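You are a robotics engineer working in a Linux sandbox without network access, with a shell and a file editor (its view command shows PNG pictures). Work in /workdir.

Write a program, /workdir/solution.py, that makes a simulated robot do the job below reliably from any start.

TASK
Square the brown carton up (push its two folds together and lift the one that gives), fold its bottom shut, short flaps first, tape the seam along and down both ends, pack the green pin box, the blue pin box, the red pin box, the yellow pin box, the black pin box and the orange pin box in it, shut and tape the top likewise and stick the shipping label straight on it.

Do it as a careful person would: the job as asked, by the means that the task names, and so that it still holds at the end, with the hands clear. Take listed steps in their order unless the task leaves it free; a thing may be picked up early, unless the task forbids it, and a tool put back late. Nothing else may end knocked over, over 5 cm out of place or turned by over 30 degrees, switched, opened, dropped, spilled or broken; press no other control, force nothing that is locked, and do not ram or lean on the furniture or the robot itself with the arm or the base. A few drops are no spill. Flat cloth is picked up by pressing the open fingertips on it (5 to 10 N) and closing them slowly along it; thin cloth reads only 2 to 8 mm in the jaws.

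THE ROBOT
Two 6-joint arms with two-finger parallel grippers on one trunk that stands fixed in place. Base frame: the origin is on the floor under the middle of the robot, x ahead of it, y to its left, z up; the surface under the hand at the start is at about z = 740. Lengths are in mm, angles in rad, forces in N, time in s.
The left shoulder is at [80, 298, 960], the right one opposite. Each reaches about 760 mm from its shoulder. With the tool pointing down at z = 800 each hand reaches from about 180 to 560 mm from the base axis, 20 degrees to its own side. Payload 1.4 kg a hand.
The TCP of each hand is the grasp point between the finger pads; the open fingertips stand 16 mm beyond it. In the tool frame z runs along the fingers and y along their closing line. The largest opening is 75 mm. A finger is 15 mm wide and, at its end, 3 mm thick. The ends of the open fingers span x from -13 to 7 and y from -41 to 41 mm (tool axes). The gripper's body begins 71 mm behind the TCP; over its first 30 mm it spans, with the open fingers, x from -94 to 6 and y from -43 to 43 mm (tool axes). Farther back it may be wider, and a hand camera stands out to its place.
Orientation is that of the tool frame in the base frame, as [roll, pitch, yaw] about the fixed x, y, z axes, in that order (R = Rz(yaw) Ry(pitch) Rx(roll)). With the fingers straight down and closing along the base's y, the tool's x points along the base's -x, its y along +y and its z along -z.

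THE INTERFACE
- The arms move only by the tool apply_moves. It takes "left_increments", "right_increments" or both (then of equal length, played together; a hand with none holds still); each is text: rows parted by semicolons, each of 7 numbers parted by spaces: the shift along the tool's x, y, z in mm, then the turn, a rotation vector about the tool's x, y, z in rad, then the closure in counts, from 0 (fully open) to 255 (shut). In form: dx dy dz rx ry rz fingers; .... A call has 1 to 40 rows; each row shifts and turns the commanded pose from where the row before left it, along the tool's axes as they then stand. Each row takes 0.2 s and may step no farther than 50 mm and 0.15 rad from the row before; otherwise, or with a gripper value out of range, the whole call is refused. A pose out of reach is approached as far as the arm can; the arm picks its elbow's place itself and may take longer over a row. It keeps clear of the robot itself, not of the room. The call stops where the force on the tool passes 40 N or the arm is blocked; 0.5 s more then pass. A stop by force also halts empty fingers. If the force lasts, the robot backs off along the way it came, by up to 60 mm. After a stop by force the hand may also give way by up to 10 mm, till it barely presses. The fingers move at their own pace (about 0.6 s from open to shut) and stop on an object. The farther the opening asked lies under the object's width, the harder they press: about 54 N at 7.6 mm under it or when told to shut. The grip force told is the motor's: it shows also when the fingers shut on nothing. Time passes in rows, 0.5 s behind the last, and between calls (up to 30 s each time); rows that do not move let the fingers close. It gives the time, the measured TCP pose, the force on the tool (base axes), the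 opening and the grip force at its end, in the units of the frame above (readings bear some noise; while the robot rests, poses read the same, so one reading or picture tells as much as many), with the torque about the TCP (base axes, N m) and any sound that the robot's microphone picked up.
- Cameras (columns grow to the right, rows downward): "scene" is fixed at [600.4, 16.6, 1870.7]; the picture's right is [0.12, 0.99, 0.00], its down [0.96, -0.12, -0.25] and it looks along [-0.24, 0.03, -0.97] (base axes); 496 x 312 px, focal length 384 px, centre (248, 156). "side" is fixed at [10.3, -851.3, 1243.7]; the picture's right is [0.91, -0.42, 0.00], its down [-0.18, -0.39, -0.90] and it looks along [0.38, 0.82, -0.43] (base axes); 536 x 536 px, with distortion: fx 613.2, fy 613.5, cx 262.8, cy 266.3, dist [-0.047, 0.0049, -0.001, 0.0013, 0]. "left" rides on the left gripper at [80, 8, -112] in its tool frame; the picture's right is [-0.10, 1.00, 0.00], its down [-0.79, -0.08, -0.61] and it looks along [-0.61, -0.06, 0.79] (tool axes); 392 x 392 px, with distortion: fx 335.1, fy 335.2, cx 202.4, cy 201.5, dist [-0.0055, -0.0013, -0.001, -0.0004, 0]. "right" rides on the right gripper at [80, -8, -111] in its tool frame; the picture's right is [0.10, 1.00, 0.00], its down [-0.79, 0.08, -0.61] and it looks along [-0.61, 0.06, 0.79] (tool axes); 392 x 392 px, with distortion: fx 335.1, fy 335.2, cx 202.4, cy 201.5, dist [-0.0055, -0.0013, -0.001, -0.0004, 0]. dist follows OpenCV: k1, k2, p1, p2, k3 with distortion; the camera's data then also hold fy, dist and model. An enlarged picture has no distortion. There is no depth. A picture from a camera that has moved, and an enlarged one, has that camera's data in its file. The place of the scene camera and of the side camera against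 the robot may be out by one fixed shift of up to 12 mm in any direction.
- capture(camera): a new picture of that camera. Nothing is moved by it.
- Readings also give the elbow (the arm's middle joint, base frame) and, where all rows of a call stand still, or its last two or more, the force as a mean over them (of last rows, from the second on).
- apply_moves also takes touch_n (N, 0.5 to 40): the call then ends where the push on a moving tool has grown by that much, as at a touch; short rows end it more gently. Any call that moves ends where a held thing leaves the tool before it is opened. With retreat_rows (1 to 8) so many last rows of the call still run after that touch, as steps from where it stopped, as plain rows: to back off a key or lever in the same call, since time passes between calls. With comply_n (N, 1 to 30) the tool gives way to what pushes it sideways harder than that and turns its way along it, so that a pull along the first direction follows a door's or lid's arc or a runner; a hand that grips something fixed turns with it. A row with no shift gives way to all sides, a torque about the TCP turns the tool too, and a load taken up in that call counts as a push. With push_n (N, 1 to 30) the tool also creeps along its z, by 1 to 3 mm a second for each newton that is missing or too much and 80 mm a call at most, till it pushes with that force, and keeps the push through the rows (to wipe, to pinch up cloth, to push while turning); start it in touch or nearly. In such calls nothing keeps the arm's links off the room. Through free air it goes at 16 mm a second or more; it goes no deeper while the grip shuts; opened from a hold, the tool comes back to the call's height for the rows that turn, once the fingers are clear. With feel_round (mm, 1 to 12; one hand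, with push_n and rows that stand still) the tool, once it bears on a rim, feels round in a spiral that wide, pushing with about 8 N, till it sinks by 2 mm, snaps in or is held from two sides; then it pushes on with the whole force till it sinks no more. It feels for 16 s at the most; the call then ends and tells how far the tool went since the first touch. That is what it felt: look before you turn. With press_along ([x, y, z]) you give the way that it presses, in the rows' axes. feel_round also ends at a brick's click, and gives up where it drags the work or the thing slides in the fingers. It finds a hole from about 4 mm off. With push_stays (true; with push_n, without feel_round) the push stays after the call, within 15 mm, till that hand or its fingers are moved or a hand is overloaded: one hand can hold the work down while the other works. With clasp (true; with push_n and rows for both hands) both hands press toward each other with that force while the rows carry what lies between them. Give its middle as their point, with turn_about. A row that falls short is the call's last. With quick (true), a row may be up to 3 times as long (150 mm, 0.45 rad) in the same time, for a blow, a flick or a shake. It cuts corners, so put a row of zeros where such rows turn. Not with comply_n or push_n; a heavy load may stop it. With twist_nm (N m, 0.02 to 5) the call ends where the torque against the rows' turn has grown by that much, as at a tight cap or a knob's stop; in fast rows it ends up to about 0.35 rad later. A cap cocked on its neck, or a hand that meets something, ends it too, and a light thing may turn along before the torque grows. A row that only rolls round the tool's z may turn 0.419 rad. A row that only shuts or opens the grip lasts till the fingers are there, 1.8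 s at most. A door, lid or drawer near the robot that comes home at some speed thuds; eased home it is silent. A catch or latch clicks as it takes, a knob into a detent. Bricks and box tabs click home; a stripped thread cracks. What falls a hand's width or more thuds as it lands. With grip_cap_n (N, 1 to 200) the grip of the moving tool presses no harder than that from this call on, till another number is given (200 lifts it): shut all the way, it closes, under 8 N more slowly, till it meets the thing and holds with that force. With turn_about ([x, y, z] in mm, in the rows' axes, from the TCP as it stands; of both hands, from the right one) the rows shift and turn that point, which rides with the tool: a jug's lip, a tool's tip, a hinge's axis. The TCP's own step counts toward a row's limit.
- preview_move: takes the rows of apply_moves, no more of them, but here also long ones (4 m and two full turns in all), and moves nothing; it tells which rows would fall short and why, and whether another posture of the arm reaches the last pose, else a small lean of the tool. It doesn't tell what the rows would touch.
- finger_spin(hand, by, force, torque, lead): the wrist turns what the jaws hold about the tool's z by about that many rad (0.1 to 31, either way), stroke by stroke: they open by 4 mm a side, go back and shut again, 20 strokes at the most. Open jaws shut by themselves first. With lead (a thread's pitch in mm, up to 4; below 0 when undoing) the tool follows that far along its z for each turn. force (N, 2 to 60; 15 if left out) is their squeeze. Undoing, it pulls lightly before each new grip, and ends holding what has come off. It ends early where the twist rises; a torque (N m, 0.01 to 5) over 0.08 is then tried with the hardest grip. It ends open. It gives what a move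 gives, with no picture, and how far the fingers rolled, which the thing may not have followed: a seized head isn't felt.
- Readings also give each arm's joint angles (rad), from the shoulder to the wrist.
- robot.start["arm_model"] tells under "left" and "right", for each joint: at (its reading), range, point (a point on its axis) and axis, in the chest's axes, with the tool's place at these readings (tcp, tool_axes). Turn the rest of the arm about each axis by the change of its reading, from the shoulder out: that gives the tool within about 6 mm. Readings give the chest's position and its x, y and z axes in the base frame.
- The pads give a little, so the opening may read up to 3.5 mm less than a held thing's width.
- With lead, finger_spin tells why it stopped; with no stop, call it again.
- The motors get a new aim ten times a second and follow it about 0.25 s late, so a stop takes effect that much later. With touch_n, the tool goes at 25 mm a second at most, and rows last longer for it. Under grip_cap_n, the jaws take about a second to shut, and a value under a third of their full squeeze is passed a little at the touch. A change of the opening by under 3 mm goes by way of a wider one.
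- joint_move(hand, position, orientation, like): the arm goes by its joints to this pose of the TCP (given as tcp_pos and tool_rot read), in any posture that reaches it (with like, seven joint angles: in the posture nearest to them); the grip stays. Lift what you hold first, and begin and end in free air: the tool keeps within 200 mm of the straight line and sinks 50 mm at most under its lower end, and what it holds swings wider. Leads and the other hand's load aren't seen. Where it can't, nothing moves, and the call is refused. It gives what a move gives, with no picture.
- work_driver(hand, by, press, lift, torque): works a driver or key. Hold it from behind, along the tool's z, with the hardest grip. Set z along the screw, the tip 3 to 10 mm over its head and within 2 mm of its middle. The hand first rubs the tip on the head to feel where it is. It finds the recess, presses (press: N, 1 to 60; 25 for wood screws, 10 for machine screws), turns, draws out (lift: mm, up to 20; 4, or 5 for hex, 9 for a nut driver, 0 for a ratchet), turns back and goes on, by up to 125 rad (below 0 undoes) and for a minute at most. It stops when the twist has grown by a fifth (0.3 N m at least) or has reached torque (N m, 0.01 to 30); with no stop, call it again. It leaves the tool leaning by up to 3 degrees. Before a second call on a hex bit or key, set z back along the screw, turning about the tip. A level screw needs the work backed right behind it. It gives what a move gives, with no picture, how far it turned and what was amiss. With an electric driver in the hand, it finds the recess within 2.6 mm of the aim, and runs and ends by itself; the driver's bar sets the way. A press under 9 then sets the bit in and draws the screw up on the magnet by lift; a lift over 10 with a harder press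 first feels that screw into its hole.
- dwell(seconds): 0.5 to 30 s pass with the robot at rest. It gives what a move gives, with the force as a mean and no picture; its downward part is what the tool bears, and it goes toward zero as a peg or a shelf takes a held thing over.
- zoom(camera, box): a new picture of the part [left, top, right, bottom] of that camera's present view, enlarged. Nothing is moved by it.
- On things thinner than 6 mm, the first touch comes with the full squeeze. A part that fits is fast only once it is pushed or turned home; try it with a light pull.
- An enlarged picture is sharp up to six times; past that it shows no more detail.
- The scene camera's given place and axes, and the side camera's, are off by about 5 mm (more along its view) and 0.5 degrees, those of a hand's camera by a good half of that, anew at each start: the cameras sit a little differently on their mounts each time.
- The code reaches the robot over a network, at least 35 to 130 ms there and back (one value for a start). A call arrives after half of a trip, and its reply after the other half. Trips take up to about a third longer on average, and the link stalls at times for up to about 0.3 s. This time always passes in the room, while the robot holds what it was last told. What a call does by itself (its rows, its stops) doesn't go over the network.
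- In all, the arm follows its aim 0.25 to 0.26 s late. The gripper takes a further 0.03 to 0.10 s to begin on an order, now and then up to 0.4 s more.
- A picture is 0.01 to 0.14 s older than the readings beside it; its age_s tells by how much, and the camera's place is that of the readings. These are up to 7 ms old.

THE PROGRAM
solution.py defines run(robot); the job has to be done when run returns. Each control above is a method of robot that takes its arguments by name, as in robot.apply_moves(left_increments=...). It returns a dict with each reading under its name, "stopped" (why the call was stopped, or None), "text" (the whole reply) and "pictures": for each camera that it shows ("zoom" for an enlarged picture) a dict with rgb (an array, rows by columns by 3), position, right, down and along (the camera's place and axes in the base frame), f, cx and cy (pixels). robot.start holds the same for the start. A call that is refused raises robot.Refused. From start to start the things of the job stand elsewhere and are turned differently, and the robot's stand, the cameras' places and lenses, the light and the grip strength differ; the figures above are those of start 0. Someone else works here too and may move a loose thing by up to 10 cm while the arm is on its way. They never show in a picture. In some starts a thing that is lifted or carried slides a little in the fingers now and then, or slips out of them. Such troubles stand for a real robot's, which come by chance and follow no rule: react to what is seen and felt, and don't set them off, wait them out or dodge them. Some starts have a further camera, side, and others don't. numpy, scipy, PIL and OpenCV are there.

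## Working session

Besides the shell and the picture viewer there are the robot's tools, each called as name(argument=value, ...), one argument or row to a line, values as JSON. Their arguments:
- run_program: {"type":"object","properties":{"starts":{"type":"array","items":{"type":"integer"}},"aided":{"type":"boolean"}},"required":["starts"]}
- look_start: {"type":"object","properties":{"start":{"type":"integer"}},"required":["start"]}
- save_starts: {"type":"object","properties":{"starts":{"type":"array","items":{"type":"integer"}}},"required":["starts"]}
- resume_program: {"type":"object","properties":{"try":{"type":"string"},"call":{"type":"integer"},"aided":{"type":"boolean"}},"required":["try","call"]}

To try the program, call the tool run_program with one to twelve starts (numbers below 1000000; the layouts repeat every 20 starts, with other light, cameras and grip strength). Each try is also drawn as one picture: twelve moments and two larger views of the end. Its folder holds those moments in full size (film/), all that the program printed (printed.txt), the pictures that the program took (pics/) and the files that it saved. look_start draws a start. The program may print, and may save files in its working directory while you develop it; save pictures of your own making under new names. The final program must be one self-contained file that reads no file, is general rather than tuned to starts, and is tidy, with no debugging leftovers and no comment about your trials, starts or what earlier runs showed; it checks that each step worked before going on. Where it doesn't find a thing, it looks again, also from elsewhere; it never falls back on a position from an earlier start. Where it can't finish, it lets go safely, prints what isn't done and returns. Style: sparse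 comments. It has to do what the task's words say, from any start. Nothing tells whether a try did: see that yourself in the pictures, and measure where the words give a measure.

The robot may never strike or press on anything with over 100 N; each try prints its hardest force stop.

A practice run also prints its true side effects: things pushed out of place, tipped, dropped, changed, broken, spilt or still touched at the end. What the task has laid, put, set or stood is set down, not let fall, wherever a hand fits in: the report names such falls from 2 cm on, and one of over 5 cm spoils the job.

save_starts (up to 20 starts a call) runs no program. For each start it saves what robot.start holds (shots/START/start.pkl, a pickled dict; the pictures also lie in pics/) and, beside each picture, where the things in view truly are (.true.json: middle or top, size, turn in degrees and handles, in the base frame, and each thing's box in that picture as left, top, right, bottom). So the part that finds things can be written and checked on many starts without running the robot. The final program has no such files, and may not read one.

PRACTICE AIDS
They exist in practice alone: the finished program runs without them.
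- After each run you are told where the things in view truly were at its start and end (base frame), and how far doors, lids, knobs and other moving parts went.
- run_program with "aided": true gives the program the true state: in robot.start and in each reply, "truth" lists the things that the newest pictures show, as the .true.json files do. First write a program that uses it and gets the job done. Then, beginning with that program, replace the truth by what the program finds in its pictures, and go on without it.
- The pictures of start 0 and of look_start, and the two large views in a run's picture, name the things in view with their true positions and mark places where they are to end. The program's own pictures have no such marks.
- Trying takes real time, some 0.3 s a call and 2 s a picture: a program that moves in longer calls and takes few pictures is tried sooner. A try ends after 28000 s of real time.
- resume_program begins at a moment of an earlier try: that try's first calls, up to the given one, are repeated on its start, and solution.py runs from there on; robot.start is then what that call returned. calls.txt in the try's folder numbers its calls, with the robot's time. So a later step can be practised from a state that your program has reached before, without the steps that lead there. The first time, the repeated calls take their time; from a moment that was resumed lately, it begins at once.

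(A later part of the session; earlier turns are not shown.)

```bash
cd /workdir && cat src/g_carton.py | head -520
```

```text
# Heights over the table: the long flaps' hinge when the carton stands on its open flaps, and when upright.
HINGE_INVERTED, HINGE_UPRIGHT = 177.0, 99.0


def rim_edges(z):
    return oblong(-82, 82, -112, 112, z)


def tube_edges(angle):
    """The opened carton on its long wall, the short walls at this angle."""
    v, z = -160 * math.cos(rad(angle)), 160 * math.sin(rad(angle)) + 8
    return (oblong(-128, 128, v - 111, v + 111, z) + [(u, u, v - 110, v + 110, z) for u in (-48, 48)]
            + [(-128, 128, 112, 112, 5)] * (angle < 70))


def ajar_edges(hinge):
    """The long flaps lean in by any angle."""
    return rim_edges(hinge) + [(u, u, -110, 110, hinge + 80 * math.cos(a), name) for a in rad(np.arange(0, 60, 3))
                               for name, u in (("far", 82 - 80 * math.sin(a)), ("near", 80 * math.sin(a) - 82))]


SQUARED = tube_edges(80)
INVERTED_OPEN, INVERTED_SHUT = rim_edges(256), rim_edges(HINGE_INVERTED + 3)
CREASED = ([(u, u, -110, 110, 256) for u in (-82, 82)] + [(-80, 80, v, v, 176) for v in (-112, 112)]
           + [(-78, 78, s * v, s * v, z, name) for s, name in ((1, "left"), (-1, "right"))
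              for v, z in ((41, 216), (34, 196), (31, 180), (32, 165), (35, 151))])
ON_ITS_SIDE = oblong(-118, 61, -112, 112, 165) + [(-38, -38, -110, 110, 165)]
UPRIGHT_OPEN, UPRIGHT_SHUT = rim_edges(179), rim_edges(HINGE_UPRIGHT + 3)


class Carton(Gun):
    """self.carton lies on the table under the carton's middle, y along its length."""

    def set_carton(self, C, edges):
        e = np.array([edge[:5] for edge in edges])
        self.carton = C
        self.blocks["carton"] = [block(C, e[:, 0].min(), e[:, 1].max(), e[:, 2].min(), e[:, 3].max(), 0, e[:, 4].max())]

    def locate(self, *shapes, busy=None, least=0.27):
        """Finds the carton from the edges of its top, first near where it should be; returns the shape that fits best."""
        self.set_carton(self.carton, shapes[0])
        self.park(*(arm for arm in (self.L, self.R) if arm is not busy))
        middle = at(self.carton, 150 * Z)
        for reach, turn, eye in ((36, 9, None), (120, 36, None), (120, 36, self.R), (120, 36, self.L))[:2 if busy else 4]:
            view = self.view_from(eye, middle, 330) if eye else self.scene_view(middle, 220 + reach)
            rough = [fit_edges([view], e, self.carton, reach, spread_of(turn, 1.5), 2 + reach / 120)[1] for e in shapes]
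            fits = [fit_edges([view], e, C, 5, spread_of(1.5, 0.5), 1.0) for e, C in zip(shapes, rough)]
            k = int(np.argmax([score for score, _ in fits]))
            self.note("locate", k, [f[0] for f in fits], fits[k][1], view, shapes[k])
            if fits[k][0] > least:
                self.set_carton(fits[k][1], shapes[k])
                if eye:
                    self.park(eye)
                return shapes[k]
        raise Failed("the carton was not found as it should stand")

    def look_for_flat(self, reach):
        self.park(self.L, self.R)
        score, self.carton = find_flat([self.scene_view(at(self.carton, [0, -80, 0]), 270 + reach / 2)], self.carton, reach)
        self.note("flat", score, self.carton)
        self.blocks["carton"] = flat_blocks(self.carton)

    def slide_flat(self):
        """Draws the flat carton, with two fingertips pressed on it, to where both folds are free."""
        for slack in (6, 12, 20):
            self.look_for_flat(110)
            here, there = self.carton, self.squaring_spot(slack)
            if there is here:
                return

            def pressing(option, F, z=9.0):
                return F @ tip([option[1], -80, z], option[2] * X - Z, -X)

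            option, _ = best_of(itertools.product((self.R, self.L), (0, 35), (0.2, 0.5, 0.8)), lambda o, floor: self.ease(
                o[0], [pressing(o, F, z) for F in (here, there) for z in (35, 70)], ("arm",), floor))
            arm = option[0]
            arm.fingers = 0
            self.travel({arm: pressing(option, here, 70)})
            self.move({arm: pressing(option, here, 25)})
            self.settle(arm)
            arm.push(-6 * Z)
            self.move({arm: pressing(option, here)}, step=6, rest=1)
            arm.push(3 * unit(there[:3, 3] - here[:3, 3] + 1e-3 * X) - 6 * Z)
            self.move({arm: pressing(option, there)}, step=6, turn=0.03, rest=2)
            arm.push()
            self.move({arm: [pressing(option, there, z) for z in (9, 70)]}, step=20)
            self.carton = there
        self.look_for_flat(60)

    def square(self):
        angles = (80, 62, 54, 46, 38, 30, 22)
        tubes = [tube_edges(a) for a in angles]
        self.angle = 0

        def step(attempt):
            if self.angle:
                self.angle = angles[tubes.index(self.locate(*tubes, least=0.18))]
                self.to_left_fold()
            else:
                self.slide_flat()
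                self.open_flat(*((38, 27), (44, 29), (33, 29), (38, 31))[attempt % 4])
            self.break_in()
            self.locate(SQUARED, least=0.22)

        self.persist(step, 7)

    def to_left_fold(self):
        L = self.L
        L.fingers = 255
        self.travel({L: self.at_left_fold(135, 70)})
        self.move({L: self.at_left_fold(126, 18)})
        self.settle(L)
        self.move({L: [self.at_left_fold(v, self.low) for v in (124, 114)]}, step=5)

    def at_left_fold(self, v, z, tilt=38):
        return self.carton @ tip([20, v, z], vec(0.1, -math.tan(rad(tilt)), -1), -X)

    def open_flat(self, tilt, force):
        """Pushes the folds together and lifts the right one; the left hand stays at its fold."""
        L, R, F = self.L, self.R, self.carton
        v = F[:3, 1]

        def left(y, z):
            return self.at_left_fold(y, z, tilt)

        def right(y, z):
            return F @ tip([15, y, z], vec(0.3, -0.05, -1), -X)

        def arc(angle):
            a = rad(angle)
            return right(-110 - 162 * math.cos(a) - 3 * math.sin(a), max(160 * math.sin(a) - 8, 0))

        def squeeze(f, angle=0.0):
            a = rad(0.42 * angle)
            L.push(-v * f * math.cos(a))
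            R.push(f * (v * math.cos(a) - Z * math.sin(a)), vec(0, 0, 10))

        L.fingers = R.fingers = 255
        self.travel({L: left(126, 70), R: right(-286, 70)})
        self.move({L: left(126, 18), R: right(-286, 18)})
        self.settle(L, R)
        self.move({L: left(126, -3), R: right(-286, -3)}, step=5, rest=2)
        self.low, lift = L.where(F)[2] - 3, R.where(F)[2] + 3
        self.move({L: [left(y, self.low + up) for y, up in ((126, 9), (116, 5.5), (104, 4.5))],
                   R: [right(y, lift + up) for y, up in ((-286, 2), (-276, 0), (-264, 0))]}, step=5, rest=1)
        ends = L.where(F)[1], R.where(F)[1]
        self.note("met", L.where(F), R.where(F), L.force, R.force)
        need(abs(ends[0] - ends[1] - 381) < 8, "the fingers are not at the carton's folds")
        F = self.carton = shifted(F, (np.mean(ends) + 81) * v)
        for f in (6, 12, 17):
            squeeze(f)
            self.move({L: left(112, self.low), R: right(-272, lift)}, step=3, rest=1)
            span = np.linalg.norm(L.where(F) - R.where(F))
            need(span > 368, "a finger slipped over the carton's fold")
        self.note("squeezed", self.low, lift, L.where(F), R.where(F), L.force, R.force)
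        squeeze(force)
        self.move({L: L.aim, R: [right(-271, lift + 16), right(-270, lift + 30), right(-263, lift + 55)]}, step=3.5)
        self.note("lifted", span - np.linalg.norm(L.where(F) - R.where(F)), L.where(F), R.where(F), L.force, R.force)
        if not self.gave_way(span):
            L.push()
            R.push()
            self.move({L: left(114, self.low), R: right(-274, lift + 8)}, step=8)
            self.move({L: left(128, 8), R: right(-288, lift + 8)})
            raise Failed("the flat carton did not open")
        self.angle = 28
        for angle, f in ((27, 15), (33, 10), (45, 5), (60, 4), (75, 4), (95, 4)):
            squeeze(f, angle)
            self.move({L: L.aim, R: arc(angle)}, step=9)
        self.note("upright", L.where(F), R.where(F))
        shift = L.where(F)[1] - 110
        L.push()
        R.push()
        self.move({L: left(113 + shift, self.low), R: [arc(a) for a in range(90, 19, -10)]}, step=15)
        self.move({R: shifted(R.aim, 25 * (Z - v))})
        self.set_carton(shifted(F, (shift - 2) * v), tube_edges(30))

    def gave_way(self, span):
        return span - np.linalg.norm(self.L.where(self.carton) - self.R.where(self.carton)) > 4.5

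    def break_in(self):
        """Takes the raised fold between the right fingers and bends the creases well past square."""
        L, R, F = self.L, self.R, self.carton
        v, corner, inner = F[:3, 1], vec(0, -22, 2), vec(0, 22, 14)

        def arc(angle, tilt, up=0.0, out=0.0):
            a = rad(angle)
            place = [15, -111 - 160 * math.cos(a) - 3 * math.sin(a) - out, 160 * math.sin(a) + 6 + up]
            return F @ pose(axes(vec(0.2, math.tan(rad(tilt)), -1), -X), place) @ pose(None, -corner)

        R.fingers = counts(44)
        self.travel({R: arc(self.angle, 30, 45, 25)})
        self.settle(R, tolerance=3, tries=1)
        self.move({R: arc(self.angle, 30, -12, 16)}, step=15)
        for angle, up in zip(np.linspace(self.angle, 80, 5), (-12, -7, -3, 0, 0)):
            a, f = rad(0.42 * angle), np.interp(angle, [30, 80], [6, 2])
            L.push(-v * f * math.cos(a))
            R.push(f * (v * math.cos(a) - Z * math.sin(a)), corner)
            self.move({L: self.at_left_fold(112, self.low), R: arc(angle, 30, up)}, step=8)
        L.push()
        R.push(v - 8 * Z, inner)
        self.move({L: self.at_left_fold(114, self.low), R: arc(86, 22)}, step=4, rest=2)
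        self.note("top", L.where(F), R.where(F, corner), R.force)
        self.move({L: [self.at_left_fold(130, 20), self.at_left_fold(175, 90), self.at_left_fold(300, 190, 20)]}, step=25)
        for angle, down in ((100, 8), (115, 6), (130, 3), (140, 1)):
            R.push(v * (angle < 120) - down * Z, inner)
            self.move({R: [arc(angle - less, 22) for less in (10, 5, 0)]}, step=11, rest=2 * (angle == 140))
            self.note("past", angle, R.where(F, corner) - at(inv(F) @ R.aim, corner), R.force)
        bottomed = R.where(F, corner)[2] - at(inv(F) @ R.aim, corner)[2] > 4
        R.push()
        self.move({R: [arc(a, 26, 4) for a in range(140, 69, -10)]}, step=15, rest=1)
        self.move({R: shifted(R.aim, 50 * Z - 40 * v)})
        self.carton = shifted(F, 12 * v)
        need(bottomed, "the carton's fold slipped from the fingers")

    def carry(self, path, rigid):
        """Clasps the end walls between the fingertips, at the first frame of a path, and follows the path.

        Unless rigid, the hands may roll on their tips on the way."""
        arms, shares = (self.L, self.R), np.linspace(0, 1, len(path))

        def hand(arm, option, M, out=0.0, up=0.0):
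            lean, pitch, roll = rad(option)
            R = ry(-pitch) @ axes(arm.side * Y * math.cos(lean) - Z * math.sin(lean), -X) @ rz(roll)
            return shifted(M @ tip([0, -arm.side * (113 + out), 0], R[:, 2], R[:, 0]), up * Z)

        def choose(arm, ends, frames, near):
            def worth(option, floor):
                poses = [hand(arm, option, M, *away) for M in ends for away in ((22,), (36, 30))]
                cost = abs(np.subtract(option, near)) @ [0.005, 0.003 * (not rigid), 0.005]
                return self.ease(arm, poses + [hand(arm, option, M) for M in frames], ("arm", "carton"), floor + cost) - cost

            leans, rolls = ((35, 27, 45, 55, 20), (0,)) if rigid else ((68, 60, 50), (0, -25, 25))
            option, ease = best_of(itertools.product(leans, range(-20, 91, 5), rolls), worth)
            self.note("clasp", option, ease)
            return np.array(option)

        self.L.fingers = self.R.fingers = 255
        if rigid:
            first = last = {arm: choose(arm, [path[0], path[-1]], path, (35, 70, 0)) for arm in arms}
        else:
            first = {arm: choose(arm, path[:1], path[:1], (60, 35, 0)) for arm in arms}
            last = {arm: choose(arm, path[-1:], path[-1:], first[arm]) for arm in arms}

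        def hands(k, *away):
            return {arm: hand(arm, first[arm] + shares[k] * (last[arm] - first[arm]), path[k], *away) for arm in arms}

        def press(k, f):
            for arm in arms:
                arm.push(path[k][:3, 1] * arm.side * f + 0.6 * Z * (rigid and f > 0))

        self.travel(hands(0, 36, 30))
        self.move(hands(0, 22))
        self.settle(*arms)
        press(0, 6)
        self.move(hands(0), step=5, rest=2)
        self.note("clasped", *(arm.where(path[0]) for arm in arms))
        if not self.clasping(path[0]):
            press(0, 0)
            self.move(hands(0, 22), step=7)
            raise Failed("the hands did not meet the carton's ends")
        for k in range(1, len(path)):
            press(k, 6)
            self.move(hands(k), step=14, turn=0.09, rest=2 * (k == len(path) - 1))
            self.note("way", k, *(arm.where(path[k]) for arm in arms), *(path[k][:3, :3].T @ arm.force for arm in arms),
                      *(deg(path[k][:3, :3].T @ rotvec(arm.now[:3, :3] @ arm.aim[:3, :3].T)) for arm in arms))
        self.note("carried", *(arm.where(path[-1]) for arm in arms))
        press(-1, 0)
        self.move(hands(-1, 22), step=7)
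        self.move(hands(-1, 36, 30))

    def clasping(self, M):
        left, right = self.L.where(M)[1], self.R.where(M)[1]
        return abs(left - right - 227) < 13 and abs(left + right) < 24

    def slide_to(self, goal, height):
        self.carry([blend(self.carton, goal, s) @ pose(None, [-15, 0, height]) for s in np.linspace(0, 1, 5)], False)
        self.carton = goal

    def turn_over(self, held_at, clear, rests_at):
        """A quarter turn about the length; the end that faced the robot comes on top. Heights are of the clasp."""
        start, spot = self.carton @ pose(None, held_at), self.middle_spot
        up = level(min(spot[0, 3], 340), spot[1, 3], TABLE + clear)
        end = shifted(spot, rests_at * Z) @ pose(ry(math.pi / 2))
        path = [start, shifted(start, 30 * Z), up] + [up @ pose(ry(rad(a))) for a in (30, 60, 90)]
        self.carry(path + [shifted(end, 18 * Z), end], True)
        self.carton = spot

    def draw_to(self, goal, shape):
        """Slides the open carton over the table by one of its long flaps."""
        def step(attempt):
            self.locate(shape)
            for k in range(3):
                far, turn = gap_between(self.carton, goal)
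                if far < 7 + 3 * k and turn < rad(3 + k):
                    return
                self.draw(goal, shape[0][4])
                self.locate(shape)

        self.persist(step)

    def draw(self, goal, rim):
        L = self.L
        path = [blend(self.carton, goal, s) for s in np.linspace(0, 1, 5)]

        def pinching(option, C, up=0.0):
            u, v, lean = option
            return C @ tip([u, v, rim - 22 + up], rx(-rad(lean)) @ -Z, Y)

        def worth(option, floor):
            poses = [pinching(option, C, up) for C, up in [(path[0], 42), (path[-1], 60)] + [(C, 0) for C in path]]
            cost = option[1] / 400 + 0.4 * (option[0] < 0) + 0.1 * (option[2] > 40)
            return self.ease(L, poses, ("arm", "carton"), floor + cost) - cost

        option, ease = best_of(itertools.product((81.5, -81.5), (0, 40, 80), (35, 20, 50)), worth)
        self.note("clasp", option, ease)
        L.fingers = counts(40)
        self.travel({L: pinching(option, path[0], 42)})
        self.settle(L)
        self.move({L: pinching(option, path[0])}, step=15)
        self.grip(L, 0)
        self.note("drawing", L.gap)
        need(self.holds(L, 3, 2), "the fingers missed the flap")
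        self.move({L: [pinching(option, C) for C in path]}, step=14, turn=0.07, rest=2)
        self.settle(L, tries=2)
        self.grip(L, 40)
        self.move({L: pinching(option, goal, 60)})
        self.carton = goal

    def tip_up(self):
        """Pinches the near flap of the top wall and tips the open tube onto its far end."""
        C, spot = self.carton, self.middle_spot

        def tilted(angle, up=12.0):
            a, F = rad(angle), blend(C, shifted(spot, 17 * Y), angle / 90)
            F[0, 3] = np.interp(angle, [0, 12, 45, 90], [C[0, 3], max(C[0, 3], 335), max(spot[0, 3], 340), spot[0, 3]])
            return F @ pose(ry(a), (128 * math.sin(a) + 82 * math.cos(a) + up) * Z) @ pose(None, -82 * Z)

        def pinching(option, F, bend):
            arm, v, yaw, _ = option
            way = rz(arm.side * rad(yaw))
            return F @ pose(ry(rad(bend)), [-48, v - 28, 162]) @ tip([-50, 0, 0], way[:, 0], -arm.side * way[:, 1])

        def way_in(option):
            T = pinching(option, C, option[3])
            return [shifted(T @ pose(None, -back * Z), up * Z) for back, up in ((50, 15), (34, -7), (0, -7), (0, 0))]

        def way_up(option):
            return [pinching(option, tilted(*t), 6) for t in (
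                (option[3] - 4,), (35,), (50,), (65,), (80,), (90,), (90, -1))]

        def worth(option, floor):
            arm, cost, poses = option[0], option[3] / 60 + abs(option[1]) / 600, way_in(option)
            ease = min(0.8, outside(placed(poses[2], HULL[HULL[:, 2] < -50]), self.blocks["carton"]) / 10)
            if ease > floor + cost:
                ease = min(ease, self.ease(arm, poses + way_up(option), ("arm", "carton"), floor + cost))
            return ease - cost

        self.L.fingers = self.R.fingers = 0
        option, ease = best_of(itertools.product(
            (self.R, self.L), (0, 30, -30, 60, -60), (30, 45, 20, 60), (20, 25, 30, 35)), worth)
        arm, poses = option[0], way_in(option)
        self.note("clasp", arm.name, option[1:], ease)
        self.travel({arm: poses[0]})
        self.settle(arm)
        self.move({arm: poses[1:]}, step=12)
        self.grip(arm, 0)
        self.note("drawing", arm.gap)
        need(self.holds(arm, 3, 2), "the fingers missed the flap")
        arm.push(Z)
        for k, T in enumerate(way_up(option)):
            self.move({arm: T}, step=14, turn=0.07)
            self.note("way", k, arm.gap, at(inv(T), arm.now[:3, 3]), arm.force)
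        arm.push()
        self.move({arm: pinching(option, tilted(90, -1), -5)}, rest=2)
        self.note("carried", arm.gap)
        need(self.holds(arm, 3, 2), "the flap slipped from the fingers")
        self.grip(arm, 40)
        self.move({arm: arm.aim @ pose(None, -55 * Z)})
        self.carton = spot

    def stand_inverted(self):
        def step(attempt):
            if not attempt or self.locate(SQUARED, INVERTED_OPEN) is SQUARED:
                self.tip_up()
                self.locate(INVERTED_OPEN)

        self.persist(step)

    def stand_upright(self):
        """From where it stands on its open flaps, by two quarter turns."""
        def to_middle(_):
            self.locate(INVERTED_SHUT)
            self.slide_to(self.middle_spot, 150)

        def first_turn(attempt):
            if self.locate(INVERTED_SHUT, *[ON_ITS_SIDE][:attempt]) is INVERTED_SHUT:
                self.turn_over(118 * Z, 170, 81)
                self.locate(ON_ITS_SIDE)

        def second_turn(attempt):
            if not attempt or self.locate(ON_ITS_SIDE, UPRIGHT_OPEN) is ON_ITS_SIDE:
                self.turn_over(vec(-12, 0, 83), 145, 71)
                self.locate(UPRIGHT_OPEN)

        for step in (to_middle, first_turn, second_turn):
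            self.persist(step)

    def fold_bottom_shorts(self):
        def step(attempt):
            if attempt:
                self.locate(INVERTED_OPEN, CREASED)
            self.crease_shorts()
            need(self.locate(CREASED, INVERTED_OPEN) is CREASED, "the short flaps do not stay down")

        self.persist(step)

    def crease_shorts(self):
        """Folds both short flaps right in and pinches their creases, so that they stay down."""
        arms = self.L, self.R
        M = shifted(self.carton, (HINGE_INVERTED - 4) * Z)

        def hand(arm, pitch, y, z, opening=75):
            """y and z: the inner fingertip."""
            return M @ tip([0.9 * pitch - 40, -arm.side * (y + opening / 2), z], ry(-rad(pitch)) @ -Z, -X)

        pitches = {arm: best_of((8, 14, 20), lambda p, _: self.ease(
            arm, [hand(arm, p, y, z) for y, z in ((145, 62), (46, 35), (46, -25))], ("arm", "carton")))[0] for arm in arms}

        def hands(*places):
            return {arm: [hand(arm, pitches[arm], *p) for p in places] for arm in arms}

        self.L.fingers = self.R.fingers = 0
        self.travel({arm: p[0] for arm, p in hands((145, 62)).items()})
        self.settle(*arms)
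        self.move(hands((122, 62)), step=12)
        for a, b in ((0, 40), (40, 80)):
            for arm in arms:
                arm.push(M[:3, :3] @ rx(-arm.side * rad(b - 20)) @ (3 * arm.side * Y))
            self.move(hands(*[(110 + 7 * math.cos(t) - 62 * math.sin(t), 62 * math.cos(t) + 3 * math.sin(t))
                              for t in rad(np.linspace(a, b, 4))]), step=8)
            self.note("shorts", b)
        for arm in arms:
            arm.push(-3 * Z)
        self.move(hands((46, 3), (48, -25), (58, -26)), step=10, rest=2)
        self.grip(arms, 8)
        self.hold(*arms)
        self.note("creased", self.L.gap, self.R.gap)
        self.grip(arms, 75)
        for arm in arms:
            arm.push()
        self.move(hands((48, -25), (46, 30), (145, 45)))

    def on_far_flap(self, hinge, angle, lean, opening, radius, out, v, along=None):
        """The left hand, its outer finger on the far long flap; lean is the hand's own angle about the hinge."""
        flap, hand = ry(-rad(angle)), ry(-rad(lean))
        place = vec(80, v, hinge) + flap @ vec(3 + out, 0, radius) - opening / 2 * hand[:, 0]
        return self.carton @ tip(place, -hand[:, 2] - (along or np.interp(v, [40, 85], [0.7, 0.45])) * Y, Y)

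    def near_flap_hand(self, hinge, v):
        """Gives poses of the right hand on the near long flap, leaning so that it clears that flap and the robot."""
        R = self.R

        def hand(option, angle, radius, out=0.0, back=100):
            lean, along, roll = option
            place = vec(-80, v - back, hinge) + ry(rad(angle)) @ vec(-6 - out, 0, radius)
            way = vec(math.tan(rad(lean - angle / 9)), along, -1)
            return self.carton @ tip(place, way, -X) @ pose(rz(rad(roll)))

        def worth(option, floor):
            cost = abs(np.subtract(option, (55, 0.7, 0))) @ [0.004, 0.2, 0.002]
            poses = [hand(option, *p) for p in (
                (0, -8, 20, 45), (0, -15, 0, 45), (0, 20, 10, 70), (0, 66, 10, 95), (45, 63), (90, 60))]
            ease = self.ease(R, poses, ("arm", "carton"), floor + cost)
            if ease > floor + cost:
                flap = [block(self.carton, -83, -80, -110, 110, hinge, hinge + 80)]
                balls = R.balls(R.ik(poses[1]))
                ease = min(ease, 0.5 + outside(balls[15:22], flap) / 10, between(balls, self.L.balls()) / 30)
            return ease - cost

        option, ease = best_of(itertools.product((55, 47, 40, 33), (0.7, 0.35, 1.1, 1.6), (0, -45, 45, -90, 90)), worth)
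        self.note("clasp", option, ease)
        return lambda *place: hand(option, *place)

    def fold_far_flap(self, hinge, v, along):
        """Bends the far long flap in a pinch, which pushes the carton nowhere."""
        L = self.L
        L.fingers = counts(40)
        self.travel({L: self.on_far_flap(hinge, 0, 0, 3, 105, 0, v, along)})
        self.settle(L)
        self.move({L: self.on_far_flap(hinge, 0, 0, 3, 60, 0, v, along)}, step=15)
        self.grip(L, 0)
        self.note("pinch", L.gap)
        need(self.holds(L, 3, 2), "the fingers missed the far flap")
        L.push(-5 * Z)
        self.move({L: [self.on_far_flap(hinge, a, a, 3, 60, 0, v, along) for a in (10, 20, 30, 40, 58)]}, turn=0.09, rest=2)
        self.bent = 1
        self.note("far55")

    def shut_bottom(self):
        self.fold_far_flap(HINGE_INVERTED, 40, 0.7)
        self.shut_longs(HINGE_INVERTED, 40)

    def shut_top(self):
        """The right fingers hold both short flaps down until the far long flap lies over them."""
        L, R, C = self.L, self.R, self.carton

        def on_short(arm, angle, radius, out=0.0, y=None):
            place = vec(-32 * arm.side, -110 * arm.side, HINGE_UPRIGHT - 4) + rx(-arm.side * rad(angle)) @ vec(
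                0, -arm.side * (6 + out), radius)
            if arm is L:
                return C @ tip(place, vec(0, -1.2, -1), Y)
            return C @ tip([place[0], place[1] if y is None else y, place[2] - 3 * (angle >= 90)], vec(0.42, 0, -1), -X)

        def arcs(*angles, out=0.0):
            return {L: [on_short(L, a * 1.1, 58 - a / 12, out) for a in angles], R: [on_short(R, a, 68, out) for a in angles]}

        L.fingers = R.fingers = 255
        self.travel({arm: p[0] for arm, p in arcs(0, out=28).items()})
```

```bash
cd /workdir && sed -n 520,620p src/g_carton.py; cat src/b_motion.py
```

```text
        self.travel({arm: p[0] for arm, p in arcs(0, out=28).items()})
        self.settle(L, R)
        self.move(arcs(0, out=4), step=12)
        for a, b in ((0, 45), (45, 90)):
            for arm in (L, R):
                arm.push(C[:3, :3] @ rx(-arm.side * rad(b - 20)) @ (3 * arm.side * Y))
            self.move(arcs(*np.linspace(a, b, 4)), step=8)
        self.note("shorts", L.where(C), R.where(C))
        for opening in (25, 50, 75):
            R.fingers = counts(opening)
            R.push(-3 * Z)
            self.move({R: on_short(R, 90, 68, 0, -42 + 0.56 * opening)}, step=7)
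        self.settle(R, tolerance=3, tries=1)
        self.note("across", L.where(C), R.where(C))
        R.push(-6 * Z)
        L.push()
        self.move({L: [on_short(L, 90, 50, 12), shifted(on_short(L, 90, 30, 60), 30 * C[:3, 1])], R: R.aim})
        self.note("held", R.where(C))
        self.fold_far_flap(HINGE_UPRIGHT, 85, 1.1)
        R.push()
        self.move({R: [shifted(R.aim, C[:3, :3] @ vec(*d)) for d in ((-10, 0, 22), (-22, -50, 70), (-40, -90, 100))]})
        self.shut_longs(HINGE_UPRIGHT, 85)

    def shut_longs(self, hinge, v):
        """The far flap is bent already; the left hand ends holding both long flaps down."""
        L, R, C = self.L, self.R, self.carton[:3, :3]

        def far(angle, lean, opening, radius=60, out=0.0):
            return self.on_far_flap(hinge, angle, lean, opening, radius, out, v,
                                    np.interp(lean, [10, 58], [0.45, 1.1]) if v > 60 else 0.7)

        pinched = L.fingers == 255 and L.loads
        if not pinched:
            L.fingers = 255
            self.travel({L: far(15, 10, 0, 66, 20)})
        near, R.fingers = self.near_flap_hand(hinge, v), 255
        self.travel({R: near(0, -8, 20, 45)})
        self.move({R: near(0, -15, -1, 45)}, step=8, rest=2)
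        L.push(C @ vec(-2.5, 0, -7) * (1 if pinched else 0.5))
        R.push(C @ vec(2.5, 0, 0))
        if pinched:
            L.fingers = counts(36)
            self.move({L: [far(60, 52, 18), far(63, 40, 36), far(70, 25, 36)], R: R.aim}, turn=0.12, step=10, rest=1)
            L.fingers = counts(58)
        else:
            self.move({L: [far(a, 10, 0, 64, 3) for a in (15, 35, 55, 70)], R: R.aim}, step=10, rest=1)
        opening = 58 if pinched else 0
        L.push(-9 * Z)
        R.push()
        self.move({L: [far(80, 10, opening), far(90, -5, opening)], R: R.aim}, turn=0.12, step=10, rest=1)
        self.note("far80", L.where(self.carton))
        need(self.lies_at(L, hinge + 8, 13), "the far flap did not go down")
        L.fingers = 255
        L.push(-15 * Z)
        self.move({L: [far(90, -10, opening / 2, 56, 3), far(90, -15, 0, 54, 3)], R: R.aim}, turn=0.12, step=10, rest=3)
        self.note("far90", L.where(self.carton))
        need(self.lies_at(L, hinge + 4), "the far flap does not lie flat")
        self.move({R: [near(0, 20, 10, 70), near(0, 66, 10, 95)]})
        for a, b, f in ((0, 30, 4), (30, 60, 5), (60, 90, 9)):
            force = ry(rad(b)) @ X * f
            R.push(C @ force)
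            L.push(C @ vec(-0.7 * force[0], 0, -15))
            self.move({R: [near(t, 66 - t / 15) for t in np.linspace(a, b, 4)], L: L.aim}, step=8, rest=2)
        self.note("near90", L.where(self.carton), R.where(self.carton))
        need(self.lies_at(R, hinge + 2, 10), "the near flap does not lie flat")
        self.bent = 2
        L.fingers = counts(50)
        self.move({L: [far(90, lean, opening, 54, 3) for lean, opening in ((-14, 25), (-8, 50), (0, 50))]}, step=8, rest=2)
        R.push()
        self.move({R: shifted(R.aim, C @ vec(-70, -15, 35))})

    def press_longs(self, hinge):
        """Presses long flaps down that have been shut before."""
        L = self.L
        L.fingers = 0
        self.travel({L: self.on_far_flap(hinge, 90, 0, 75, 42.5, 75, 50)})
        self.settle(L)
        for f in (0, 6, 12, 17):
            L.push(-f * Z)
            self.move({L: self.on_far_flap(hinge, 90, 0, 75, 42.5, 0, 50)}, step=8, rest=1)
        self.note("pressed down", L.where(self.carton))
        need(self.lies_at(L, hinge + 4), "the long flaps do not lie flat")

    def check_shut(self, hinge):
        self.note("shut", self.L.where(self.carton))
        need(self.lies_at(self.L, hinge + 4), "the long flaps do not lie flat")
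        self.locate(rim_edges(hinge + 3) + [(0, 0, -110, 110, hinge + 3)], busy=self.L, least=0.2)

    def lies_at(self, arm, height, tolerance=8.0):
        return abs(arm.where(self.carton)[2] - height) < tolerance


PLAY = rad([0.17, 0.06, 0.03, 0.03, 0.06, 0.08])
FLEX = vec(0.04, 0.04, 0.05, 0.055, 0.055, 0.03)
PLATFORM = (pose(None, [0, 0, 825]), vec(161, 428, 31))
MAST = (pose(None, [-22, 0, 1200]), vec(32, 32, 330))
TIP = vec(0, 0, 16)
PARK = vec(-0.9, -0.45, 1.85, 1.1, 1.57, 0)


class Failed(Exception):
    pass


def need(condition, trouble):
    if not condition:
        raise Failed(trouble)


def succeeds(step, *arguments):
    try:
        step(*arguments)
        return True
    except Failed:
        return False


class Arm:
    """One arm. Poses handed in and out are true ones; the motors' frame differs by the joint offsets."""

    def __init__(self, name, start):
        self.name, self.side = name, 1 if name == "right" else -1
        self.offset, self.bias, self.way = np.zeros((3, 6))
        self.shift = np.zeros(3)
        self.fingers, self.loads, self.held = 0, {}, None
        self.q = None
        self.take(start)
        self.cmd, self.last, self.lost, self.home = self.read.copy(), None, False, self.q
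        self.nominal_mount = self.mount = inv(self.read) @ camera_pose(start["pictures"][name])

    def take(self, reply):
        n = self.name
        self.read = pose(Rotation.from_euler("xyz", reply[n + "_tool_rot"]).as_matrix(), reply[n + "_tcp_pos"])
        q = np.array(reply[n + "_joint angles"])[[0, 1, 3, 4, 5, 6]]
        if self.q is not None:
            self.way = np.clip(self.way + (q - self.q) / 0.003, -1, 1)
        self.q = q
        self.force = np.array(reply.get(n + "_mean force", reply[n + "_force"]), float)
        self.gap, self.squeeze = reply[n + "_finger_gap"], reply[n + "_gripper_force"]

    def fk(self, q):
        return shifted(fk(self.side, q), self.shift)

    def ik(self, T):
        return ik(self.side, shifted(T, -self.shift))[0]

    @property
    def strain(self):
        return ik(self.side, self.cmd)[0] - self.q

    @property
    def links(self):
        """Joint angles beyond the gears' play and give, without the offsets."""
        return self.q - PLAY * self.way - FLEX * self.strain

    @property
    def now(self):
        return self.fk(self.links + self.offset)

    @property
    def aim(self):
        return self.last if self.last is not None else self.now

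    def give(self, q):
        """How far the joints yield to the loads: each a force that the hand exerts, and its point in the tool."""
        if not self.loads:
            return np.zeros(6)
        T, points, ways = chain(self.side, q)
        torque = sum((np.cross(at(T, p) - points, f) * ways).sum(1) for f, p in self.loads.values())
        return torque / STIFFNESS * (1 + FLEX)

    def motor(self, T):
        q = self.ik(T)
        q = q - self.offset + self.bias + self.give(q)
        return fk(self.side, np.clip(q, Q_LOW + 0.004, Q_HIGH - 0.004))

    def margin(self, T):
        q, m = ik(self.side, shifted(T, -self.shift))
        q = q - self.offset
        return min(m + 0.03, (q - Q_LOW).min(), (Q_HIGH - q).min())

    def push(self, force=None, point=TIP):
        """Sets the force that the next moves are to exert."""
        self.loads.pop("push", None)
        if force is not None:
            self.loads["push"] = np.asarray(force, float), point

    def where(self, frame, point=TIP):
        return at(inv(frame) @ self.now, point)

    def balls(self, q=None):
        q = self.q + self.offset if q is None else q
        return body(self.side, q, 75 * (1 - self.fingers / 255), self.held) + np.r_[self.shift, 0]

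    def own_room(self, q):
        """How far the arm is, at these motor angles, from where the robot refuses to go nearer to itself."""
        links, hull = body(self.side, q)[:15], placed(fk(self.side, q), HULL)
        return min(outside(np.vstack([links[4:], hull]), [PLATFORM]), between(hull, links[:5]) - 6)


def camera_pose(picture):
    R = np.array([picture["right"], picture["down"], picture["along"]], float).T
    return pose(Rotation.from_matrix(R).as_matrix(), picture["position"])


def counts(opening):
    return int(round(min(255, max(0, 255 * (1 - opening / 75)))))


class Motion:
    def __init__(self, robot):
        self.robot = robot
        self.L, self.R = Arm("left", robot.start), Arm("right", robot.start)
        self.reply, self.heard = robot.start, ""
        self.blocks = {"table": [block(pose(), 0, 1000, -1000, 1000, TABLE - 100, TABLE)],
                       "leaflet": [block(pose(ry(0.42), [560, 0, 850]), -25, 25, -330, 330, -200, 200)]}

    def took(self, reply):
        self.reply = reply
        self.L.take(reply)
        self.R.take(reply)
        self.heard += "".join(line for line in reply["text"].splitlines() if line.startswith("heard"))

    def other(self, arm):
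        return self.L if arm is self.R else self.R

    def play(self, plans, **options):
        """Sends motor poses, a row each. Returns why it stopped, or None."""
        total = len(next(iter(plans.values())))
        for first in range(0, total, 40):
            text = {}
            for arm, poses in plans.items():
                rows, last = [], arm.cmd
                for T in poses[first:first + 40]:
                    D = inv(last) @ T
                    rows.append(" ".join(f"{v:.5f}" for v in [*D[:3, 3], *rotvec(D[:3, :3])]) + f" {arm.fingers}")
                    last = T
                text[arm.name + "_increments"] = ";".join(rows)
            self.took(self.robot.apply_moves(**text, **options))
            stopped = self.reply["stopped"]
            for arm, poses in plans.items():
                part = poses[first:first + 40]
                short = arm.name + " hand out of reach" in self.reply["text"]
                if stopped:
                    arm.cmd = arm.read if "measured one" in stopped else nearest_on([arm.cmd] + part, arm.read)
                else:
                    arm.cmd = part[-1]
                arm.lost |= bool(stopped) or short
            if stopped:
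                return stopped
        return None

    def move(self, paths, step=30.0, turn=0.1, rest=0, **options):
        """Straight lines through true poses; the arms pass their waypoints together."""
        paths = {arm: [p] if isinstance(p, np.ndarray) else list(p) for arm, p in paths.items()}
        count = max(len(p) for p in paths.values())
        paths = {arm: [arm.aim] + p + p[-1:] * (count - len(p)) for arm, p in paths.items()}
        plans = {arm: [] for arm in paths}
        for k in range(count):
            gaps = np.array([gap_between(p[k], p[k + 1]) for p in paths.values()])
            n = max(1, math.ceil(max(gaps[:, 0].max() / step, gaps[:, 1].max() / turn) - 1e-6))
            for arm, p in paths.items():
                plans[arm] += [arm.motor(blend(p[k], p[k + 1], (i + 1) / n)) for i in range(n)]
        for arm, p in paths.items():
            plans[arm] = eased(arm, arm.motor(p[0]), plans[arm])
        stopped = self.play(refined({arm: p + p[-1:] * rest for arm, p in plans.items()}), **options)
        for arm, p in paths.items():
            arm.last = None if stopped else p[-1]
        need(not stopped or "touch_n" in options, stopped)
        return stopped

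    def hold(self, *arms, rows=2, **options):
        return self.play({arm: [arm.cmd] * rows for arm in arms}, **options)

    def grip(self, arms, opening, **options):
        arms = [arms] if isinstance(arms, Arm) else arms
        for arm in arms:
            arm.fingers = counts(opening)
        return self.hold(*arms, rows=1, **options)

    def settle(self, *arms, tolerance=1.8, tries=3):
        """Trims the joint commands until the readings match the aims; for free air."""
        for _ in range(tries):
            off = {arm: arm.aim for arm in arms
                   if max(np.divide(gap_between(arm.now, arm.aim), (1, 0.01))) > tolerance}
            if not off:
                return
            for arm, T in off.items():
                arm.bias = np.clip(arm.bias + 0.9 * (arm.ik(T) - arm.links - arm.offset), -0.2, 0.2)
            self.move(off)

    def room(self, arm, q, ignore=(), other=None):
        """Least distance of the arm, at these joint angles, from all that it could meet."""
        balls = arm.balls(q)
        gaps = [outside(balls[4:], self.things(ignore) + [MAST]), arm.own_room(q - arm.offset) - 5]
        if arm.held is not None:
            load = balls[-len(arm.held):]
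            gaps += [outside(load, [PLATFORM]) + 10, between(load, np.vstack([balls[:5], [60, -300 * arm.side, 900, 50]]))]
        if "arm" not in ignore:
            gaps.append(between(balls, self.other(arm).balls() if other is None else other) - 30)
        return min(gaps)

    def things(self, ignore=()):
        return [b for name, parts in self.blocks.items() if name not in ignore for b in parts]

    def ease(self, arm, poses, ignore=("arm",), floor=-math.inf):
        """1 where all poses are well within reach and clear, below 0 where one isn't; gives up under floor."""
        ease = min(1.0, min(arm.margin(T) for T in poses) / 0.3)
        for T in poses:
            if ease <= floor:
                break
            ease = min(ease, self.room(arm, arm.ik(T), ignore) / 20)
        return ease

    def route(self, arm, goal, ignore=()):
        """Joint waypoints to the goal that keep clear of everything."""
        first = arm.ik(arm.aim)
        ends = [min(18, self.room(arm, q, ignore) - 3) for q in (first, goal)]

        def shortfall(qs):
            worst = 0
            for a, b in zip(qs, qs[1:]):
                for q in np.linspace(a, b, 2 + int(abs(b - a).max() / 0.09))[1:]:
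                    wanted = min(18, *(e + 40 * abs(q - end).max() for e, end in zip(ends, (first, goal))))
                    worst = max(worst, wanted - self.room(arm, q, ignore))
                    if worst > least:
                        return worst
            return worst

        def raised(q, by):
            return np.clip(q + by * vec(0, -0.9, 0.25, 0.4, 0, 0), Q_LOW + 0.05, Q_HIGH - 0.05)

        rng = np.random.default_rng(0)
        middle = (first + goal) / 2
        options = [[], [raised(middle, 0.3)], [raised(first, 0.3), raised(goal, 0.3)], [raised(middle, 0.6)],
                   [raised(first, 0.6), raised(goal, 0.6)], [raised(first, 0.3), PARK, raised(goal, 0.3)]]
        options += [[np.clip(raised(middle, 0.4) + rng.normal(0, 0.2 + k / 150, 6), Q_LOW + 0.1, Q_HIGH - 0.1)]
                    for k in range(60)]
        best, least = None, math.inf
        for via in options:
            if all(abs(ik(arm.side, fk(arm.side, q))[0] - q).max() < 1e-3 for q in via):
                lack = shortfall([first] + via + [goal])
                if lack < least:
                    best, least = via, lack
                if lack <= 0:
                    break
        return [first] + best + [goal]

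    def travel(self, goals, rate=0.12, ignore=()):
        """Goes by the joints, through free air, to poses or joint angles."""
        goals = {arm: T if T.ndim == 2 else arm.fk(T) for arm, T in goals.items()}
        plans = {}
        for arm, T in goals.items():
            self.resume(arm)
            qs = self.route(arm, arm.ik(T), ignore + (("arm",) if len(goals) > 1 else ()))
            path = [q for a, b in zip(qs, qs[1:]) for q in np.linspace(a, b, 2 + int(abs(b - a).max() / rate))[1:]]
            if arm.held is None:
                arm.bias = np.zeros(6)
            plans[arm] = eased(arm, arm.motor(arm.aim), [arm.motor(arm.fk(q)) for q in path])
        count = max(len(p) for p in plans.values())
        stopped = self.play(refined({arm: p + p[-1:] * (count - len(p)) for arm, p in plans.items()}))
        for arm, T in goals.items():
            arm.last = None if stopped else T
        need(not stopped, stopped)

    def resume(self, arm):
        """After a stop the commanded pose is known only roughly; this sets it anew."""
        if arm.lost:
            T = arm.motor(arm.now)
            try:
                self.took(self.robot.joint_move(hand=arm.name, position=list(T[:3, 3]),
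                                                orientation=list(Rotation.from_matrix(T[:3, :3]).as_euler("xyz"))))
                arm.cmd, arm.last, arm.lost = T, None, False
            except self.robot.Refused:
                pass

    def park(self, *arms):
        away = {arm: PARK for arm in arms if arm.last is None or abs(arm.ik(arm.last) - PARK).max() > 0.01}
        if away:
            self.travel(away)

    def withdraw(self, *arms):
        """After a mishap: eases off, opens any grip, rises and parks."""
        for arm in arms:
            arm.loads, arm.held, arm.bias, arm.last = {}, None, np.zeros(6), None
            if arm.squeeze > 5 and arm.fingers > 225:
                self.grip(arm, min(75, arm.gap + 14))
        for arm in arms:
            up = shifted(arm.now, np.clip(TABLE + 215 - arm.now[2, 3], 50, 150) * Z)
            if abs(arm.q + arm.offset - PARK).max() > 0.3:
                succeeds(self.move, {arm: up})
            succeeds(self.park, arm) or succeeds(self.park, arm)

    def persist(self, step, tries=3, arms=None):
        """Tries a step anew, from a fresh look, where it fails."""
        for attempt in range(tries):
            try:
                return step(attempt)
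            except Failed as trouble:
                self.note("failed", str(trouble)[:90])
                if attempt == tries - 1:
                    raise
                self.withdraw(*(arms or (self.R, self.L)))

    def note(self, *a):
        pass

    def holds(self, arm, width, tolerance=4.0):
        return abs(arm.gap - width) < tolerance


def best_of(options, worth):
    """The best option and its worth; worth gets the best so far, to give up early."""
    best, most = None, -math.inf
    for option in options:
        value = worth(option, most)
        if value > most:
            best, most = option, value
    return best, most


def eased(arm, first, poses, rows=5):
    """Spreads a change of trim or load over the first rows."""
    jump = ik(arm.side, arm.cmd)[0] - ik(arm.side, first)[0]
    rows = min(rows, len(poses))
    return [fk(arm.side, ik(arm.side, T)[0] + jump * (1 - (i + 1) / rows)) if i + 1 < rows else T
            for i, T in enumerate(poses)]


def refined(plans):
    """Splits rows that are too long for the robot."""
    out = {arm: [] for arm in plans}
    last = {arm: arm.cmd for arm in plans}
    for k in range(len(next(iter(plans.values())))):
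        gaps = np.array([gap_between(last[arm], p[k]) for arm, p in plans.items()])
        n = max(1, math.ceil(max(gaps[:, 0].max() / 48, gaps[:, 1].max() / 0.145)))
        for arm, p in plans.items():
            out[arm] += [blend(last[arm], p[k], (i + 1) / n) for i in range(n)]
            last[arm] = p[k]
    return out


def nearest_on(poses, T):
    """The pose on a polyline of poses that is nearest to T."""
    best, least = poses[0], math.inf
    for A, B in zip(poses, poses[1:]):
        d = np.r_[B[:3, 3] - A[:3, 3], 100 * rotvec(B[:3, :3] @ A[:3, :3].T)]
        e = np.r_[T[:3, 3] - A[:3, 3], 100 * rotvec(T[:3, :3] @ A[:3, :3].T)]
        s = min(1.0, max(0.0, d @ e / (d @ d + 1e-9)))
        miss = np.linalg.norm(e - s * d)
        if miss < least:
            best, least = blend(A, B, s), miss
    return best
```

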